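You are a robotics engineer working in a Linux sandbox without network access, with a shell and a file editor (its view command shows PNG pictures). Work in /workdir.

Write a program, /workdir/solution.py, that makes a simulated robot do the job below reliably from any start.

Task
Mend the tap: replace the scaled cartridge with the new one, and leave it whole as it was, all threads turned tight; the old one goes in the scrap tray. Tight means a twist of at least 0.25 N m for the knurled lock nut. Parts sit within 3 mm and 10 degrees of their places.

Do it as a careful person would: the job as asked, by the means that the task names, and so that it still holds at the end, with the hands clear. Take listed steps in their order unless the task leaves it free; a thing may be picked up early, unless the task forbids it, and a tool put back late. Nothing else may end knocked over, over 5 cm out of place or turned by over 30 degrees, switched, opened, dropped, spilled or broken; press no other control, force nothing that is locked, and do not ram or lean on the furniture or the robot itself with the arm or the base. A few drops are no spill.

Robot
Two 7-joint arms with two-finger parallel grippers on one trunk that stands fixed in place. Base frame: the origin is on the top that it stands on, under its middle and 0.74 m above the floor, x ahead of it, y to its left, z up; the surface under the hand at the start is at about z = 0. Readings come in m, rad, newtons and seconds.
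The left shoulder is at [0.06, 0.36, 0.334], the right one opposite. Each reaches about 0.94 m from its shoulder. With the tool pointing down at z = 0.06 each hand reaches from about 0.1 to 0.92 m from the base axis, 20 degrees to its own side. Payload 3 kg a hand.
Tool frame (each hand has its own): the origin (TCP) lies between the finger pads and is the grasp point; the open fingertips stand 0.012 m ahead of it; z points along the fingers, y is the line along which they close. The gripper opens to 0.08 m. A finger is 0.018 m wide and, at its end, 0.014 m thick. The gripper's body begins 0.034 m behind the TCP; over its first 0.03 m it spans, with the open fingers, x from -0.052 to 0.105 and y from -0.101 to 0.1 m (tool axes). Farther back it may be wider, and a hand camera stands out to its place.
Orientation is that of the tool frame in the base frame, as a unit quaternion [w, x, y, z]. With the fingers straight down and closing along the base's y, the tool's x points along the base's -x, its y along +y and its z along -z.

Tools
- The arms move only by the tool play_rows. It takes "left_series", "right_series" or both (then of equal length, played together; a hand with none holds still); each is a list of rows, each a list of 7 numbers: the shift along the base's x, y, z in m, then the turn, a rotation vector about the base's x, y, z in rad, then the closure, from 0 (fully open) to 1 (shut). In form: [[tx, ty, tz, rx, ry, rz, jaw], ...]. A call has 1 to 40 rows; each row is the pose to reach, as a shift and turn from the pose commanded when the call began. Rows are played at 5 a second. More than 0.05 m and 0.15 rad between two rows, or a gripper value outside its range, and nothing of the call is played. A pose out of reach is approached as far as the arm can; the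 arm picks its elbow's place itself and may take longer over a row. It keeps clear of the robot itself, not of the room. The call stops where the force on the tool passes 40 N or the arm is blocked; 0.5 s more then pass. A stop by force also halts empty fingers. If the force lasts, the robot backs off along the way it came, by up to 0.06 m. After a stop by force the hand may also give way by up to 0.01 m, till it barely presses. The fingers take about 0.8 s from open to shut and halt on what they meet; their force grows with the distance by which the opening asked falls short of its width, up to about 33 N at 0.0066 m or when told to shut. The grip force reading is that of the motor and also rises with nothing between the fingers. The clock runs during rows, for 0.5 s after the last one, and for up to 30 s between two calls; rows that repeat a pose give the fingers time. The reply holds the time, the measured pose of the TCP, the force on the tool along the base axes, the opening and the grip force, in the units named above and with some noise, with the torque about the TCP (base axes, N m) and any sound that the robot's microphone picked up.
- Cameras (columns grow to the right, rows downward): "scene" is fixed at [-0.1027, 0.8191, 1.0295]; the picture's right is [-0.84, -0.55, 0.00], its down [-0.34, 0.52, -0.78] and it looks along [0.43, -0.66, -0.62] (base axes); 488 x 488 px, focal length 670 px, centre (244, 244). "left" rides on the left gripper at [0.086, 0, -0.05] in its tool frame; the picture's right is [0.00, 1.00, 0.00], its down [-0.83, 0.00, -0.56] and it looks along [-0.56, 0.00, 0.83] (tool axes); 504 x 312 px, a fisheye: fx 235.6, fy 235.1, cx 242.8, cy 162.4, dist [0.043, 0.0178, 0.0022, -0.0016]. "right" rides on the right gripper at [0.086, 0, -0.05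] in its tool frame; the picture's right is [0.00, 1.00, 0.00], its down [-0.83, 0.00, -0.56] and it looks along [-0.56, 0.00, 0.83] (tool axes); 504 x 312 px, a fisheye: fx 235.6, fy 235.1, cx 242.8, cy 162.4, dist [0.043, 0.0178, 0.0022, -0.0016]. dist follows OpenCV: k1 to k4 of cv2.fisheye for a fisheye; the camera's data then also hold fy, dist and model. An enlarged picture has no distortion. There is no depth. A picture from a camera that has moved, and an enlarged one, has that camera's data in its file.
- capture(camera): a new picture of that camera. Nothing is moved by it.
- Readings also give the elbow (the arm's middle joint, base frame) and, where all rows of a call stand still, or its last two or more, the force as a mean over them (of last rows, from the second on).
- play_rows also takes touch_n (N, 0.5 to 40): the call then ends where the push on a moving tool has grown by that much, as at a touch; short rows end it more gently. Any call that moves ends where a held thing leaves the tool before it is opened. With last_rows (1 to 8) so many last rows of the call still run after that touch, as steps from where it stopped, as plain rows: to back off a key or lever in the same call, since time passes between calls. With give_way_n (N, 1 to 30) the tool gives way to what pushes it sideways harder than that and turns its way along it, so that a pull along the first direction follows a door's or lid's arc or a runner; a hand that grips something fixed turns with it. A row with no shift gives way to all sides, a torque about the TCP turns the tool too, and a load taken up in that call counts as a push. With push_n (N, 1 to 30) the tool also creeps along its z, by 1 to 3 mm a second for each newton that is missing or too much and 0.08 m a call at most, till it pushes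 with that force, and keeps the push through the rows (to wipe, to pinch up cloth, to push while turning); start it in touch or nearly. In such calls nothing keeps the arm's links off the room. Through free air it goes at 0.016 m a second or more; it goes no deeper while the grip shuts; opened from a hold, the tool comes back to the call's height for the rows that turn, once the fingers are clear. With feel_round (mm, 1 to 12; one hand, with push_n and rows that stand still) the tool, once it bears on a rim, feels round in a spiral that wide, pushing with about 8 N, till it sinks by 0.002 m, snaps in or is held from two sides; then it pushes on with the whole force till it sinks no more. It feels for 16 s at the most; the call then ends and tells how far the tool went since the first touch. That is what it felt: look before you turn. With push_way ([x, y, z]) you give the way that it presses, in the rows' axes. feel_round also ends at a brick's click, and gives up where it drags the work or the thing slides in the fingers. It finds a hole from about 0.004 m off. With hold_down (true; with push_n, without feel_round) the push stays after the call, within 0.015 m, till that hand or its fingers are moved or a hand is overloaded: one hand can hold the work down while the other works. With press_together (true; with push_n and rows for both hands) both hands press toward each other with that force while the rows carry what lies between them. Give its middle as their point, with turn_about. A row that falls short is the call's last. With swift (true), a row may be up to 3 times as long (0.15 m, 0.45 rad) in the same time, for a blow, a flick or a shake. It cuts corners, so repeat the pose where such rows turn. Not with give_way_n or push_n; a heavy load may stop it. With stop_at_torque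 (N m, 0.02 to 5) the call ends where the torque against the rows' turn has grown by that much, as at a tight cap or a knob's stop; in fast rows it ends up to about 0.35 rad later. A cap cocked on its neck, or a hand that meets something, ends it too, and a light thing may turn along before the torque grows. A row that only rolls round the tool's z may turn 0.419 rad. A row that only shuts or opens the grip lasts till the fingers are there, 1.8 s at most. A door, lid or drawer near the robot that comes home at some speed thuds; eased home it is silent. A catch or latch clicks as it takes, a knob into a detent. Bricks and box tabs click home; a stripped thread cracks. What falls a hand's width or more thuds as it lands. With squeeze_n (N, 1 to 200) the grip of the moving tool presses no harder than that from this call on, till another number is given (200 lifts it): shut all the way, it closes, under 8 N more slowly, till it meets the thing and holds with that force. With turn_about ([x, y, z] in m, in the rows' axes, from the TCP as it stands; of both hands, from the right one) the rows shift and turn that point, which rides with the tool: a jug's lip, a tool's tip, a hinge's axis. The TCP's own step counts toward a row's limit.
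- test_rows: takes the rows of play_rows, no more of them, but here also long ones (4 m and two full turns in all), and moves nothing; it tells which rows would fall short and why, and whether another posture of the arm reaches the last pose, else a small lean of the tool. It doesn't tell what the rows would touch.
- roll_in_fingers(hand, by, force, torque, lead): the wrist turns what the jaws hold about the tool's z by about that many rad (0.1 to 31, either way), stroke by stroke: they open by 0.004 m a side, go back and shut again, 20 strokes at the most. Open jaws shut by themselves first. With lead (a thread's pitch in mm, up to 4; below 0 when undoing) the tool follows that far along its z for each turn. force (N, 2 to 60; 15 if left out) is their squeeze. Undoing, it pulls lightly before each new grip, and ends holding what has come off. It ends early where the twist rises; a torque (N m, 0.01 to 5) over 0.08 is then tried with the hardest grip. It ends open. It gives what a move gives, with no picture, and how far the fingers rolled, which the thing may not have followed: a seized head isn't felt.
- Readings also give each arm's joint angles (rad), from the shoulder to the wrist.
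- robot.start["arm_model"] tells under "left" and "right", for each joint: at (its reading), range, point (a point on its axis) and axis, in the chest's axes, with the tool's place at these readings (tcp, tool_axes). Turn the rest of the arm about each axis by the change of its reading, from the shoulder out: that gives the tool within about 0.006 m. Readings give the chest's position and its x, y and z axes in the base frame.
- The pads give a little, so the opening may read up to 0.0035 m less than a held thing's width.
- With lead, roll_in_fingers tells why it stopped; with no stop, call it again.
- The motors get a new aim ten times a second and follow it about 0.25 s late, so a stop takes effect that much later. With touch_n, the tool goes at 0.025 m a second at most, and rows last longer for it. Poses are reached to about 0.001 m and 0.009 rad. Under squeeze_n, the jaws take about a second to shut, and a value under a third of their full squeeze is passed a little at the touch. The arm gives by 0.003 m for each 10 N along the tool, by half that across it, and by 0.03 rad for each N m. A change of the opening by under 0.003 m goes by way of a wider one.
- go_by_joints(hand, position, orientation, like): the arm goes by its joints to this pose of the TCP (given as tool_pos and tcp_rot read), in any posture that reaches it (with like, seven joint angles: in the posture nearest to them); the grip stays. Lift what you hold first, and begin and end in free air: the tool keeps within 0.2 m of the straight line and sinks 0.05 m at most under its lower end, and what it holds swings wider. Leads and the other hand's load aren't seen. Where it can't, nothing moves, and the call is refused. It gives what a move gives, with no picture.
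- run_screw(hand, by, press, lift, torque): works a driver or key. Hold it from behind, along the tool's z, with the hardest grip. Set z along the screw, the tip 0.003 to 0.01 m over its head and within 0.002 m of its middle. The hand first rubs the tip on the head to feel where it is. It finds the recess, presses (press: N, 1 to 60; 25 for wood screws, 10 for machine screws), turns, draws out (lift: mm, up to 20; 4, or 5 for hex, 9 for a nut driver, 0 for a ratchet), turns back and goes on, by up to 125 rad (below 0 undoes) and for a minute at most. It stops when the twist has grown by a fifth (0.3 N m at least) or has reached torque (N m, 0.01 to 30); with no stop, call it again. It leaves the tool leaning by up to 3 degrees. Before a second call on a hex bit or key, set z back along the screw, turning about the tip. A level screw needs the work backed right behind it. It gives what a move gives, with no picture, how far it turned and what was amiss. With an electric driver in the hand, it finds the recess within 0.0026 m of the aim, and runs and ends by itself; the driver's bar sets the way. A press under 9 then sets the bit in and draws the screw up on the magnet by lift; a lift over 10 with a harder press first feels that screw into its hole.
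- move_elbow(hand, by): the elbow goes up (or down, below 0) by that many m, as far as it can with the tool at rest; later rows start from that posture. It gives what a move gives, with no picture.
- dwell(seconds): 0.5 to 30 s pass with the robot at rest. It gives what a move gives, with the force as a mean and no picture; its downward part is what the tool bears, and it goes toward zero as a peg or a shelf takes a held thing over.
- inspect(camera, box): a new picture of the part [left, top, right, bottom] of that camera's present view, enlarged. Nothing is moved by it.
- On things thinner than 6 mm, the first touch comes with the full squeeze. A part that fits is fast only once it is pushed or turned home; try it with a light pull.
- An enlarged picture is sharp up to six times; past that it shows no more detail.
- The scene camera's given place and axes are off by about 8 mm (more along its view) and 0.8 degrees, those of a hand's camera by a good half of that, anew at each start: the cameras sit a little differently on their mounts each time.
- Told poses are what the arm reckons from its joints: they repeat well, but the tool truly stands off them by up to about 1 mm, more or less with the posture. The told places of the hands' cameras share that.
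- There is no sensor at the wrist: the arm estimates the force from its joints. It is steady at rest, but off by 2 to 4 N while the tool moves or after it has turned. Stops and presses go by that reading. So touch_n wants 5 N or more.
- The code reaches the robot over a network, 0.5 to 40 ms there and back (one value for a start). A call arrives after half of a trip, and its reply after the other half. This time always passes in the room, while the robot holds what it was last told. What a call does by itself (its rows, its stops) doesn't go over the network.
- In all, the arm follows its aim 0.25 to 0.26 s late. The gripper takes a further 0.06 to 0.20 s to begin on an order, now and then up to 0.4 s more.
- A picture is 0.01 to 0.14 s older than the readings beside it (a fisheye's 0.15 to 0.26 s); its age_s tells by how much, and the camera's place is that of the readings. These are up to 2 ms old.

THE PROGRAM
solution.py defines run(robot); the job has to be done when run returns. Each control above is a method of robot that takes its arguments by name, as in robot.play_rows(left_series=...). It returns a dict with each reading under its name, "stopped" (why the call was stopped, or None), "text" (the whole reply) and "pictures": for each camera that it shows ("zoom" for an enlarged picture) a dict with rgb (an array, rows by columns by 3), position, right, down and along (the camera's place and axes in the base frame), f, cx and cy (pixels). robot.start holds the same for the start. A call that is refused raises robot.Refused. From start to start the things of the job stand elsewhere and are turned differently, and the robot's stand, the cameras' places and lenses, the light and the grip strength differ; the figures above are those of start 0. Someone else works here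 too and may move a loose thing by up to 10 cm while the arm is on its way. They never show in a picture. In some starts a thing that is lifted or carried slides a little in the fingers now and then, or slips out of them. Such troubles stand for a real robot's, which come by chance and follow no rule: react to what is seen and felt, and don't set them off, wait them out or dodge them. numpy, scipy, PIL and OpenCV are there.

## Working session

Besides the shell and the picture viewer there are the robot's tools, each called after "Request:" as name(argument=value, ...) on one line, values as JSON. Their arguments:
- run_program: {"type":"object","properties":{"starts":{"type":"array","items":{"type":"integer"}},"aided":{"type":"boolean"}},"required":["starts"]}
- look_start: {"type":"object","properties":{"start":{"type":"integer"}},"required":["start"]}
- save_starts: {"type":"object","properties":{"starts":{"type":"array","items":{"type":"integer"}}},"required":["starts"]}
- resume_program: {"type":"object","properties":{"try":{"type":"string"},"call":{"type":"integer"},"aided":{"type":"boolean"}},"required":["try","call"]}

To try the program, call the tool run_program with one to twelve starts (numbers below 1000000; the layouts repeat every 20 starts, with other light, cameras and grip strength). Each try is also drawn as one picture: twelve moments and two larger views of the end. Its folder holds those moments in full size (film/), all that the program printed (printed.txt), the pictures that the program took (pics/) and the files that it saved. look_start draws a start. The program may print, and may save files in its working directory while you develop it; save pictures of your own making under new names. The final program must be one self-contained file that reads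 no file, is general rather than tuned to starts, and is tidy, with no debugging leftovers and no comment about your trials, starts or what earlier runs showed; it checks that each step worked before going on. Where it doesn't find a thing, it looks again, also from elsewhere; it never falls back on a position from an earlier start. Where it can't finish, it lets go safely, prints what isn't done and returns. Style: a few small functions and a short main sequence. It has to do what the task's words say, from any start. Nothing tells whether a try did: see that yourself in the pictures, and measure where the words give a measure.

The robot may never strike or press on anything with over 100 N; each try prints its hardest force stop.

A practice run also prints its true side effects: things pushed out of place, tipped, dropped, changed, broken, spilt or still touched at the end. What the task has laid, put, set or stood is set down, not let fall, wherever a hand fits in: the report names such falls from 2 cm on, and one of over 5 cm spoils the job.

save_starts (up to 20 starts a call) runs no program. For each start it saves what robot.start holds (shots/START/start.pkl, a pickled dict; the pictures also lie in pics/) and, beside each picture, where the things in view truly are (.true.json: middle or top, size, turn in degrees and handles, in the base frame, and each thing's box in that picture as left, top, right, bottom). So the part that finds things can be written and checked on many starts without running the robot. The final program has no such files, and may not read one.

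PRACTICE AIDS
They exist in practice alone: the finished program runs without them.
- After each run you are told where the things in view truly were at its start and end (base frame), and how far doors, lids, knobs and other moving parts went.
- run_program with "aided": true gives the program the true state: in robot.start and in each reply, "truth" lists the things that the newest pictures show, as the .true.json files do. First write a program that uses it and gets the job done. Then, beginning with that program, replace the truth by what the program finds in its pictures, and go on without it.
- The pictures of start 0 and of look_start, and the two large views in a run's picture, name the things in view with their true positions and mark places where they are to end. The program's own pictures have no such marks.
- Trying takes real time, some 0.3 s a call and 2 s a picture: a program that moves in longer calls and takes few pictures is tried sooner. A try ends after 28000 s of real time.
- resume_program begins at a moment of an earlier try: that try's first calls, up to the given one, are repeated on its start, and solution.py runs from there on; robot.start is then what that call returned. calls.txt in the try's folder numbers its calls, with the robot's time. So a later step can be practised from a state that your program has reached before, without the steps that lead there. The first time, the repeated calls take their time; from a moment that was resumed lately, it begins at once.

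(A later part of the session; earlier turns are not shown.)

View /tmp/m.png

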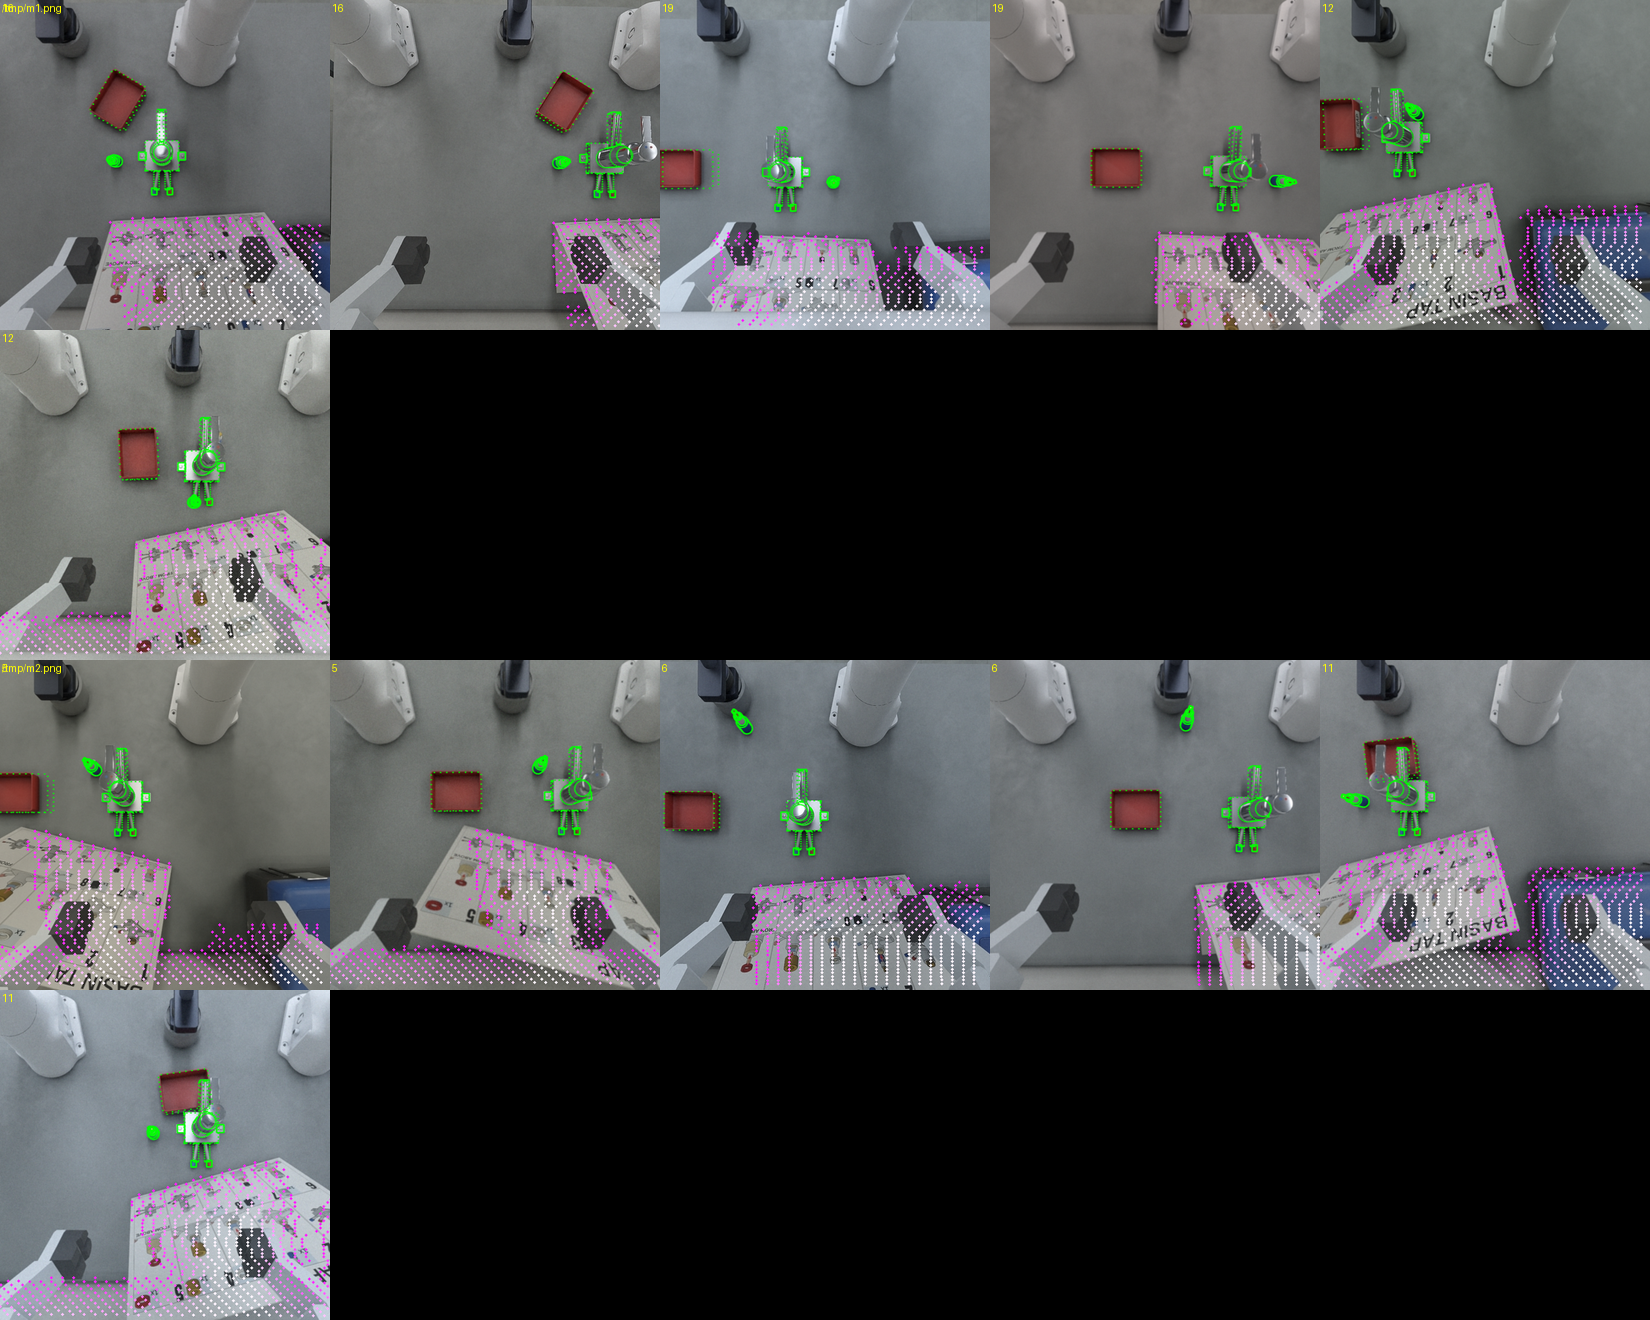

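```bash
cd /workdir && ls && cat src/a_model.py
```

```text
__pycache__
aided.py
dev.py
main.py
pics
runs
shots
solution.py
spy.py
src
start0
tools
"""Replace the cartridge of a basin tap: strip the tap, swap the cartridge, build the tap up again.

Poses are 4 x 4 matrices in the base frame, in metres. A thing's own frame has its origin under
its foot, z up its axis and -x toward its spout, handle or lug. Shapes are given in millimetres.
"""
from dataclasses import dataclass

import cv2
import numpy as np
from scipy import ndimage
from scipy.optimize import least_squares
from scipy.spatial import cKDTree
from scipy.spatial.transform import Rotation

MM = 0.001
X, Y, Z = np.eye(3)
inv, norm = np.linalg.inv, np.linalg.norm


class Unfinished(Exception):
    """A step cannot be completed."""


# ---------------------------------------------------------------------------------- geometry

def frame(place=(0, 0, 0), yaw=0.0, pitch=0.0, roll=0.0):
    pose = np.eye(4)
    pose[:3, :3] = Rotation.from_euler('ZYX', [yaw, pitch, roll]).as_matrix()
    pose[:3, 3] = place
    return pose


def moved(pose, points):
    return np.asarray(points) @ pose[:3, :3].T + pose[:3, 3]


def wrap(angle, period=2 * np.pi):
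    return (angle + period / 2) % period - period / 2


def yaw_of(pose):
    return np.arctan2(pose[1, 0], pose[0, 0])


def tilt_of(pose):
    return np.arccos(np.clip(pose[2, 2], -1, 1))


def grid(*axes):
    return np.stack(np.meshgrid(*axes, indexing='ij'), -1).reshape(-1, len(axes))


class Solid:
    """An upright body of one colour with a profile of (radius, height) from foot to top.

    It is round, or, if `longer` is given, a block whose half length exceeds its half width by that much.
    edges: points on its edges, each with its direction and the normals of the faces that meet there.
    """

    def __init__(self, colour, *profile, at=(0, 0), longer=None):
        self.colour, self.round = colour, longer is None
        profile, centre, extra = np.array(profile) * MM, np.r_[at, 0] * MM, (longer or 0) * MM * X
        self.radius = profile[:, 0].max()
        self.foot, self.top = centre + profile[profile[:, 0] == self.radius][[0, -1], 1:] * Z
        self.axis = np.linspace(self.foot, self.top, 2 + min(12, int(norm(self.top - self.foot) / (2 * MM))))[1:-1]
        index = np.arange(32)
        turn = index * np.pi / 16 if self.round else index // 8 * np.pi / 2
        out = np.c_[np.cos(turn), np.sin(turn), 0 * turn]
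        along = np.cross(Z, out)
        rim = out if self.round else out + along * (index[:, None] % 8 - 3.5) / 4
        faces = [dz * out - dr * Z for dr, dz in [(1, 0), *np.diff(profile, axis=0), (-1, 0)]]
        edges = [np.stack([centre + (r + extra) * rim + z * Z, along, *faces[i:i + 2]], 1)
                 for i, (r, z) in enumerate(profile)]
        edges += [[(p + (n + d) * (self.radius + extra), Z, n, d) for n, d in zip(out[::8], along[::8])]
                  for p in self.axis if not self.round]
        self.edges = np.concatenate(edges).transpose(1, 0, 2)
        self.skin = np.vstack([self.edges[0], *(p + (self.radius + extra) * rim for p in self.axis[1::3])])

    def outline(self, eyes):
        """For each eye place: edge points, their directions, and which of them face the eye."""
        points, directions, first, second = self.edges
        facing = (eyes @ first.T > (points * first).sum(1)) | (eyes @ second.T > (points * second).sum(1))
        yield points, directions, facing
        if self.round:
            x, y, _ = (eyes - self.foot).T
            ratio = self.radius / np.maximum(np.hypot(x, y), self.radius)
            for side in (-1, 1):
                turn = np.arctan2(y, x) + side * np.arccos(ratio)
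                flank = self.radius * np.c_[np.cos(turn), np.sin(turn), 0 * turn]
                yield self.axis + flank[:, None], Z, ratio[:, None] < 1

    def hides(self, points, rays):
        """Whether the rays from these points run through this cylinder."""
        start, flat = (points - self.foot)[..., :2], rays[..., :2]
        one, other = ((z - points[..., 2]) / (rays[..., 2] + 1e-9) for z in (self.foot[2], self.top[2]))
        enter, leave = np.maximum(np.minimum(one, other), 0), np.maximum(one, other)
        nearest = np.clip(-np.vecdot(start, flat) / (np.vecdot(flat, flat) + 1e-12), enter, leave)
        miss = start + nearest[..., None] * flat
        return (leave > 1e-3) & (np.vecdot(miss, miss) < (0.98 * self.radius) ** 2)


@dataclass
class Hold:
    """Where a part is gripped, in mm: how high on its axis, with the TCP how far back, and how wide it is there."""
    height: float
    back: float
    width: float
    square: bool = False


@dataclass(eq=False)
class Thing:
    name: str
    solids: list
    holds: list = ()
    seat: float = 0.0       # height of its foot in the finished tap
    alike: int = 1          # at how many turns round its axis it looks the same (0: at all)
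    pose: np.ndarray = None

    def __post_init__(self):
        self.skin = np.vstack([solid.skin for solid in self.solids])
        self.middle = (self.skin.min(0) + self.skin.max(0)) / 2
        self.radius = norm(self.skin - self.middle, axis=1).max()

    @property
    def place(self):
        return moved(self.pose, self.middle)


def cartridge(name, body, neck, stem):
    solids = [Solid(body, (13.7, 0), (14.9, 1.2), (14.9, 31.7)),
              Solid(neck, (3, 16), (3, 30), at=(-16.3, 0), longer=-1.5),
              Solid(neck, (10, 32), (10, 53.7), (9, 54.8)),
              Solid(stem, (3.85, 55), (3.85, 72.6), longer=0)]
    return Thing(name, solids, [Hold(65, 3.5, 7.5, True), Hold(45, 3, 20)], 0.066)


OLD = cartridge('scaled cartridge', 'brown', 'brown', 'brown')
NEW = cartridge('new cartridge', 'blue', 'grey', 'brass')
STEM = Thing('cartridge stem', NEW.solids[-1:])
WASHER = Thing('thrust ring', [Solid('grey', (11.4, 0), (14.9, 0), (14.9, 7.7), (10.4, 8))],
               [Hold(4, 9.5, 29.2)], 0.098, 0)
NUT = Thing('knurled lock nut', [Solid('brass', (19, 0), (21, 0), (22, 1), (22, 31.8), (21, 32.8), (10.9, 32.9))],
            [Hold(26, 5, 43.3), Hold(12, 5, 43.3)], 0.077, 0)
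RING = Thing('heat limit ring', [Solid('red', (11.4, 0), (15.4, 0), (15.4, 8.4), (10.4, 8.9))],
             [Hold(4.5, 9.2, 30.3)], 0.110, 0)
DOME = Thing('dome cover', [Solid('grey', (23, 0), (25.4, 0), (25.4, 43), (23.6, 48.8), (12.4, 51.4))],
             [Hold(33, 3, 50.6), Hold(18, 3, 50.6)], 0.074, 0)
ADAPTER = Thing('stem adapter', [Solid('black', (5.5, 0), (7.35, 0), (7.35, 21.4), (4.3, 21.8), longer=0)],
                [Hold(14, 5, 14.4, True), Hold(9, 5, 14.4, True)], 0.121, 4)
LEVER = Thing('tap lever', [Solid('grey', (20, 0), (20, 22.4), (18, 24.4)), Solid('grey', (8.3, 0), longer=0),
                            Solid('grey', (8.7, 18.5), (8.7, 22), at=(-45.5, 0), longer=17.8),
                            Solid('red', (2.3, 24.6), at=(-8, 5)), Solid('blue', (2.3, 24.6), at=(-8, -5))],
              [Hold(11, 3.5, 39.8), Hold(6, 5, 39.8)], 0.1284)
TRAY = Thing('scrap tray', [Solid('red', (47, 0), (50, 30), longer=15)], alike=2)
TAP = Thing('tap', [Solid('blue', (7, 12), at=(96, -21), longer=2), Solid('red', (7, 12), at=(96, 21), longer=2),
                    Solid('grey', (45, 0), (45, 16), longer=-5), Solid('grey', (25.4, 16), (25.4, 74)),
                    *(Solid('grey', (10, 4), at=(0, y), longer=1) for y in (-54, 54)),
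                    *(Solid(None, (7, 14), at=(66, y), longer=18) for y in (-15, 15)),
                    Solid(None, (11, 40), (11, 59), (5, 66), at=(-66, 0), longer=32), Solid(None, (18, 88))])
ROBOT = Thing('robot', [Solid(None, (52, 0), (52, 60), at=(15, 0)), Solid(None, (27, 85), (27, 107), longer=46),
                        Solid(None, (18, 107), (18, 700)),
                        *(Solid(None, (100, 0), (100, 400), at=(50, y)) for y in (-360, 360))], pose=frame())
STACK = [WASHER, NUT, RING, DOME, ADAPTER, LEVER]       # what sits on the cartridge, from the bottom up
DOTS = np.array([[-9, 5, 152.6], [-9, -5, 152.6]]) * MM  # the lever's red and blue dot, in the tap's frame
TRAY_FLOOR = 4 * MM
THREAD_PITCH, THREAD_TURNS = 1.5 * MM, 3
```

```bash
cd /workdir && cat src/b_vision.py src/c_hand.py
```

```text
# ------------------------------------------------------------------------------------ vision

BINS = 12
SLIDE = (1, 1, 0, 0, 0, 1)      # which of x, y, z and the turns about them a fit may change
UPRIGHT = (1, 1, 1, 0, 0, 1)
ANYHOW = (1, 1, 1, 1, 1, 1)
STANDING = Rotation.from_rotvec(np.radians(np.arange(0, 360, 5))[:, None] * Z).as_matrix()
random = np.random.default_rng(0)


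class View:
    """A picture with its camera's pose, its colour masks and its edges, sorted by direction."""

    def __init__(self, picture, pose, white, distance):
        self.pose, self.f, self.scale = pose, picture['f'], picture['f'] / distance
        self.centre = np.array([picture['cx'], picture['cy']]) - 0.5
        self.rgb = cv2.GaussianBlur(np.float32(picture['rgb'] / white), (0, 0), np.clip(self.scale * 0.3 * MM, 0.7, 1.5))
        r, g, b = (self.rgb + 0.02).transpose(2, 0, 1)
        grey = (r < 1.25 * b) & (b < 1.25 * r)
        self.masks = dict(red=(r > 1.4 * g) & (r * b > g * g), brass=(g > 1.3 * b) & (r > g), blue=b > 1.3 * r,
                          brown=(r > 1.2 * b) & (r < 1.6 * g), grey=grey, black=grey & (g < 1))
        dx, dy = (cv2.Sobel(1000 * np.log(self.rgb + 0.3), -1, *order) for order in ((1, 0), (0, 1)))
        slope = dx + 1j * dy
        slope = np.take_along_axis(slope, abs(slope).argmax(2)[..., None], 2)
        noise = np.percentile(abs(slope), 30) + 2
        ridge = cv2.Canny(np.int16(dx), np.int16(dy), 2.5 * noise, 5 * noise, L2gradient=True)[..., None] > 0
        off = wrap(np.angle(1j * slope) - np.arange(BINS) * np.pi / BINS, np.pi)
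        self.edges = np.uint8(255 * ridge * abs(slope) / (abs(slope) + 5 * noise) * np.clip(1.4 - abs(off) / 0.35, 0, 1))
        self.maps = {}

    def pixels(self, points):
        seen = moved(inv(self.pose), points)
        return self.centre + self.f * seen[..., :2] / seen[..., 2:]

    def edges_on(self, colour):
        return self.edges * cv2.dilate(np.uint8(self.masks[colour]), np.ones((7, 7)))[..., None]

    def edge_map(self, colour, tolerance):
        """How near each pixel is to an edge of each direction on something of this colour, less what chance gives."""
        size = 2 * round(tolerance * self.scale / 2) + 1
        if (colour, size) not in self.maps:
            near = cv2.dilate(self.edges_on(colour), np.ones((max(size, 3),) * 2), borderType=cv2.BORDER_REPLICATE)
            near = np.int16(cv2.blur(near, (size + 2,) * 2)) - cv2.blur(near, (8 * size + 1,) * 2) // 2
            near[[0, -1]] = near[:, [0, -1]] = 0
            self.maps[colour, size] = near
        return self.maps[colour, size]


def at_pixels(image, pixels, *rest):
    column, row = np.moveaxis(np.clip(pixels + 0.5, 0, np.array(image.shape[1::-1]) - 1).astype(int), -1, 0)
    return image[(row, column, *rest)]


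def match(thing, poses, views, tolerance):
    """For each pose: the mean strength (up to 1) of the pictures' edges along the thing's visible edges."""
    total, count = np.zeros(len(poses)), np.full(len(poses), 10.0 * len(views))
    for view in views:
        seen = inv(view.pose) @ poses
        turn, shift = seen[:, :3, :3].mT, seen[:, None, :3, 3]
        eyes = -shift @ turn.mT
        for solid in (solid for solid in thing.solids if solid.colour):
            for points, directions, visible in solid.outline(eyes[:, 0]):
                for other in thing.solids:
                    if other is not solid and other.round and len(other.axis):
                        visible = visible & ~other.hides(points, eyes - points)
                points, directions = points @ turn + shift, np.atleast_2d(directions) @ turn
                flat = points[..., :2] / points[..., 2:]
                dx, dy = np.moveaxis(directions[..., :2] - flat * directions[..., 2:], -1, 0)
                bins = np.rint(np.arctan2(dy, dx) * BINS / np.pi).astype(int) % BINS
                weight = visible * np.minimum(1, 2 * np.hypot(dx, dy))
                total += (weight * at_pixels(view.edge_map(solid.colour, tolerance), view.centre + view.f * flat, bins)).sum(1)
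                count += weight.sum(1)
    return total / count / 255


def fit(thing, guesses, views, free, tolerance=4 * MM):
    """Climb from the best guesses, in ever smaller random steps, to the pose that matches best; with its score."""
    poses, finest = np.reshape(guesses, (-1, 4, 4)), max(0.25 * MM, 1 / views[0].scale)
    scores = np.concatenate([match(thing, poses[i:i + 500], views, tolerance) for i in range(0, len(poses), 500)])
    poses = np.resize(poses[np.argsort(-scores)], (min(40, max(8, len(poses))), 4, 4))
    for step, keep in zip(np.geomspace(tolerance, finest / 3, 16), np.geomspace(len(poses), 2, 16)):
        jolts = random.normal(0, step / 2, (len(poses), 10 * sum(free), 6)) * free
        jolts[:, 0] = 0
        tries = poses.repeat(jolts.shape[1], 0)
        shifts, turns = jolts.reshape(-1, 2, 3).transpose(1, 0, 2)
        if not thing.alike:
            turns = turns - tries[:, :3, 2] * np.vecdot(turns, tries[:, :3, 2])[:, None]
        middles = tries[:, :3, :3] @ thing.middle + tries[:, :3, 3]
        tries[:, :3, :3] = Rotation.from_rotvec(turns * 1.5 / thing.radius).as_matrix() @ tries[:, :3, :3]
        tries[:, :3, 3] = middles + shifts - tries[:, :3, :3] @ thing.middle
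        level = finest * 2 ** np.ceil(np.log2(max(step / finest, 1)) - 0.3)
        scores = match(thing, tries, views, level).reshape(len(poses), -1)
        best = tries.reshape(len(poses), -1, 4, 4)[np.arange(len(poses)), scores.argmax(1)]
        poses = best[np.argsort(-scores.max(1))[:round(keep)]]
    return poses[0], scores.max()


def guesses(thing, views, centre, span, turns, supports=None):
    """Poses with these turns that put the thing's first solid where the views show edges of its colour.

    They rest on the table or, if points of other things are given as supports, on or against those.
    """
    solid = thing.solids[0]
    anchor, size = (solid.skin.min(0) + solid.skin.max(0)) / 2, norm(np.ptp(solid.skin, axis=0))
    across = np.arange(-span, span, 4 * MM)
    heights = anchor[2:] if supports is None else np.arange(0.008, 0.18, 5 * MM)
    places = grid(centre[0] + across, centre[1] + across, heights)
    chance = np.ones(len(places))
    for view in views:
        window = int(size * view.scale)
        edges = cv2.blur(np.float32(view.edges_on(solid.colour).max(2) > 128), (window, window)) * window / 2
        edges[[0, -1]] = edges[:, [0, -1]] = 0
        chance *= np.clip(at_pixels(edges, view.pixels(places)), 1e-3, 1) ** 3
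    places = places[random.choice(len(places), 200000, p=chance / chance.sum())]
    which = random.integers(len(turns), size=len(places))
    depth = -(turns[:, 2] @ (thing.skin - anchor).T).min(1)[which]
    if supports is None:
        places[:, 2] = depth
    else:
        borne = (places[:, 2] > depth - 3 * MM) & (cKDTree(supports).query(places, distance_upper_bound=size)[0] < size / 2)
        places, which = places[borne], which[borne]
    poses = np.tile(np.eye(4), (min(len(places), 12000), 1, 1))
    poses[:, :3, :3] = turns[which[:len(poses)]]
    poses[:, :3, 3] = places[:len(poses)] - poses[:, :3, :3] @ anchor
    return poses


def find_dots(view, expected):
    """Pixels of the lever's red and blue dot, which may be pale with glare."""
    half = -np.diff(view.pixels(expected), axis=0)[0] / 2
    radius, warmth = 2.6 * MM * view.scale, view.rgb[..., 0] - view.rgb[..., 2]
    spots = cv2.GaussianBlur(warmth, (0, 0), 0.5 * radius) - cv2.GaussianBlur(warmth, (0, 0), 1.2 * radius)
    pairs = np.minimum(ndimage.shift(spots, -half[::-1], order=0), -ndimage.shift(spots, half[::-1], order=0))
    pixels = grid(*map(np.arange, warmth.shape))[:, ::-1]
    dots = pixels[pairs.argmax()] + [half, -half]
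    for dot, tint in 2 * list(zip(dots, (warmth.ravel(), -warmth.ravel()))):
        away = norm(pixels - dot, axis=1) / radius
        inside, around = np.median(tint[away < 0.4]), np.median(tint[(away > 1.3) & (away < 1.7)])
        share = np.clip(((tint - around) / (inside - around + 1e-9) - 0.3) / 0.4, 1e-9, 1)
        dot[:] = np.average(pixels, 0, share * (away < 1.6))
    return dots


def find_clutter(views):
    """Points on the large things that stand at the back of the table, and on all that was not seen to be bare."""
    xs, ys = np.arange(0, 0.8, 0.01), np.arange(-0.7, 0.7, 0.01)
    cells = grid(xs, ys, [0])
    covered = np.ones(len(cells), bool)
    for view in views:
        smooth = ~ndimage.binary_dilation(view.edges.max(2) > 150, iterations=3)
        regions, _ = ndimage.label(smooth & view.masks['grey'] & (view.rgb[..., 1] > 0.45))
        covered &= at_pixels(regions, view.pixels(cells)) != np.bincount(regions[regions > 0]).argmax()
    covered = covered.reshape(len(xs), len(ys))
    large = ndimage.binary_dilation(ndimage.grey_opening(covered, 17), iterations=5, mask=covered)
    cells[:, 2] = np.minimum(0.27, 0.02 + 0.018 * ndimage.distance_transform_edt(large).ravel())
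    return cells[large.ravel() & (cells[:, 0] > 0.25)][::3]


# -------------------------------------------------------------------------------------- hand

# A hand's pose is that of its TCP, unturned when the fingers point down and the camera is toward -x.
TOOL = frame(pitch=np.pi)
CAMERA = frame((-0.086, 0, 0.05), np.pi / 2, 0, np.pi - 0.5973)
STRAIGHT_DOWN = 0.6             # the pitch at which the camera looks straight down
SHUT, OPEN = 0.0, 0.08


class Hand:
    def __init__(self, robot, side):
        self.robot, self.side, self.reply = robot, side, robot.start
        self.sign = 1 if side == 'left' else -1
        self.shoulder = np.array([0.06, 0.36 * self.sign])
        self.lens = robot.start['pictures'][side]
        self.camera, self.white, self.opening = CAMERA, None, OPEN

    def read(self, name):
        return np.array(self.reply[f'{self.side}_{name}'])

    @property
    def pose(self):
        tool = frame(self.read('tool_pos'))
        tool[:3, :3] = Rotation.from_quat(self.read('tcp_rot'), scalar_first=True).as_matrix()
        return tool @ TOOL

    def reach(self, place):
        return norm(place[..., :2] - self.shoulder, axis=-1)

    def middle_yaw(self, pose):
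        """The yaw at which the wrist stands in the middle of its range."""
        x, y = pose[:2, 3] - self.shoulder
        return np.arctan2(y, x) - self.sign * np.pi / 4

    def coordinates(self, pose):
        yaw, pitch, roll = Rotation.from_matrix(pose[:3, :3]).as_euler('ZYX')
        middle = self.middle_yaw(pose)
        return np.r_[pose[:3, 3], middle + wrap(yaw - middle), pitch, roll]

    def path(self, goals, step=0.04, turn=0.13):
        points = [self.coordinates(self.pose)]
        for goal in map(self.coordinates, goals):
            way = goal - points[-1]
            count = int(max(norm(way[:3]) / step, abs(way[3:]).sum() / turn))
            points += list(np.linspace(points[-1], goal, count + 2)[1:])
        return [frame(point[:3], *point[3:]) for point in points]

    def rows(self, path):
        return {f'{self.side}_series': [
            np.r_[(pose - path[0])[:3, 3], Rotation.from_matrix(pose[:3, :3] @ path[0][:3, :3].T).as_rotvec(),
                  1 - self.opening / OPEN].tolist() for pose in path[1:]]}

    def play(self, path, **options):
        """Whether the whole path was played."""
        for first in range(0, len(path) - 1, 40):
            self.reply = self.robot.play_rows(**self.rows(path[first:first + 41]), **options)
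            if self.reply['stopped']:
                return False
        return True

    def go(self, *goals, step=0.04, turn=0.13, **options):
        return self.play(self.path(goals, step, turn), **options)

    def go_exactly(self, goal):
        for _ in range(3):
            if norm((goal - self.pose)[:3, 3]) > 0.15 * MM:
                self.go(goal, step=0.01)

    def grip(self, opening):
        self.opening = min(opening, OPEN)
        self.play([self.pose] * 2)
        return self.read('width')

    def rest(self):
        self.reply = self.robot.dwell(seconds=0.5)

    def look(self, point, radius):
        """An enlarged view of what lies within radius of the point, once the arm has settled."""
        self.rest()
        pose, lens = self.pose @ self.camera, self.lens
        seen = moved(inv(pose), point)
        matrix = np.array([[lens['f'], 0, lens['cx']], [0, lens['fy'], lens['cy']], [0, 0, 1]])
        pixel = cv2.fisheye.distortPoints(seen[None, None, :2] / seen[2], matrix, np.array(lens['dist'])).ravel()
        size = np.array(lens['rgb'].shape[1::-1])
        half = int(np.clip(lens['f'] * np.arctan(radius / norm(seen)), size[0] / 12, size[1] / 2))
        pixel = np.clip(pixel, half, size - half).astype(int)
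        picture = self.robot.inspect(camera=self.side, box=np.r_[pixel - half, pixel + half].tolist())['pictures']['zoom']
        if self.white is None:
            self.white = np.median(picture['rgb'], (0, 1))
        return View(picture, pose, self.white, seen[2])
```

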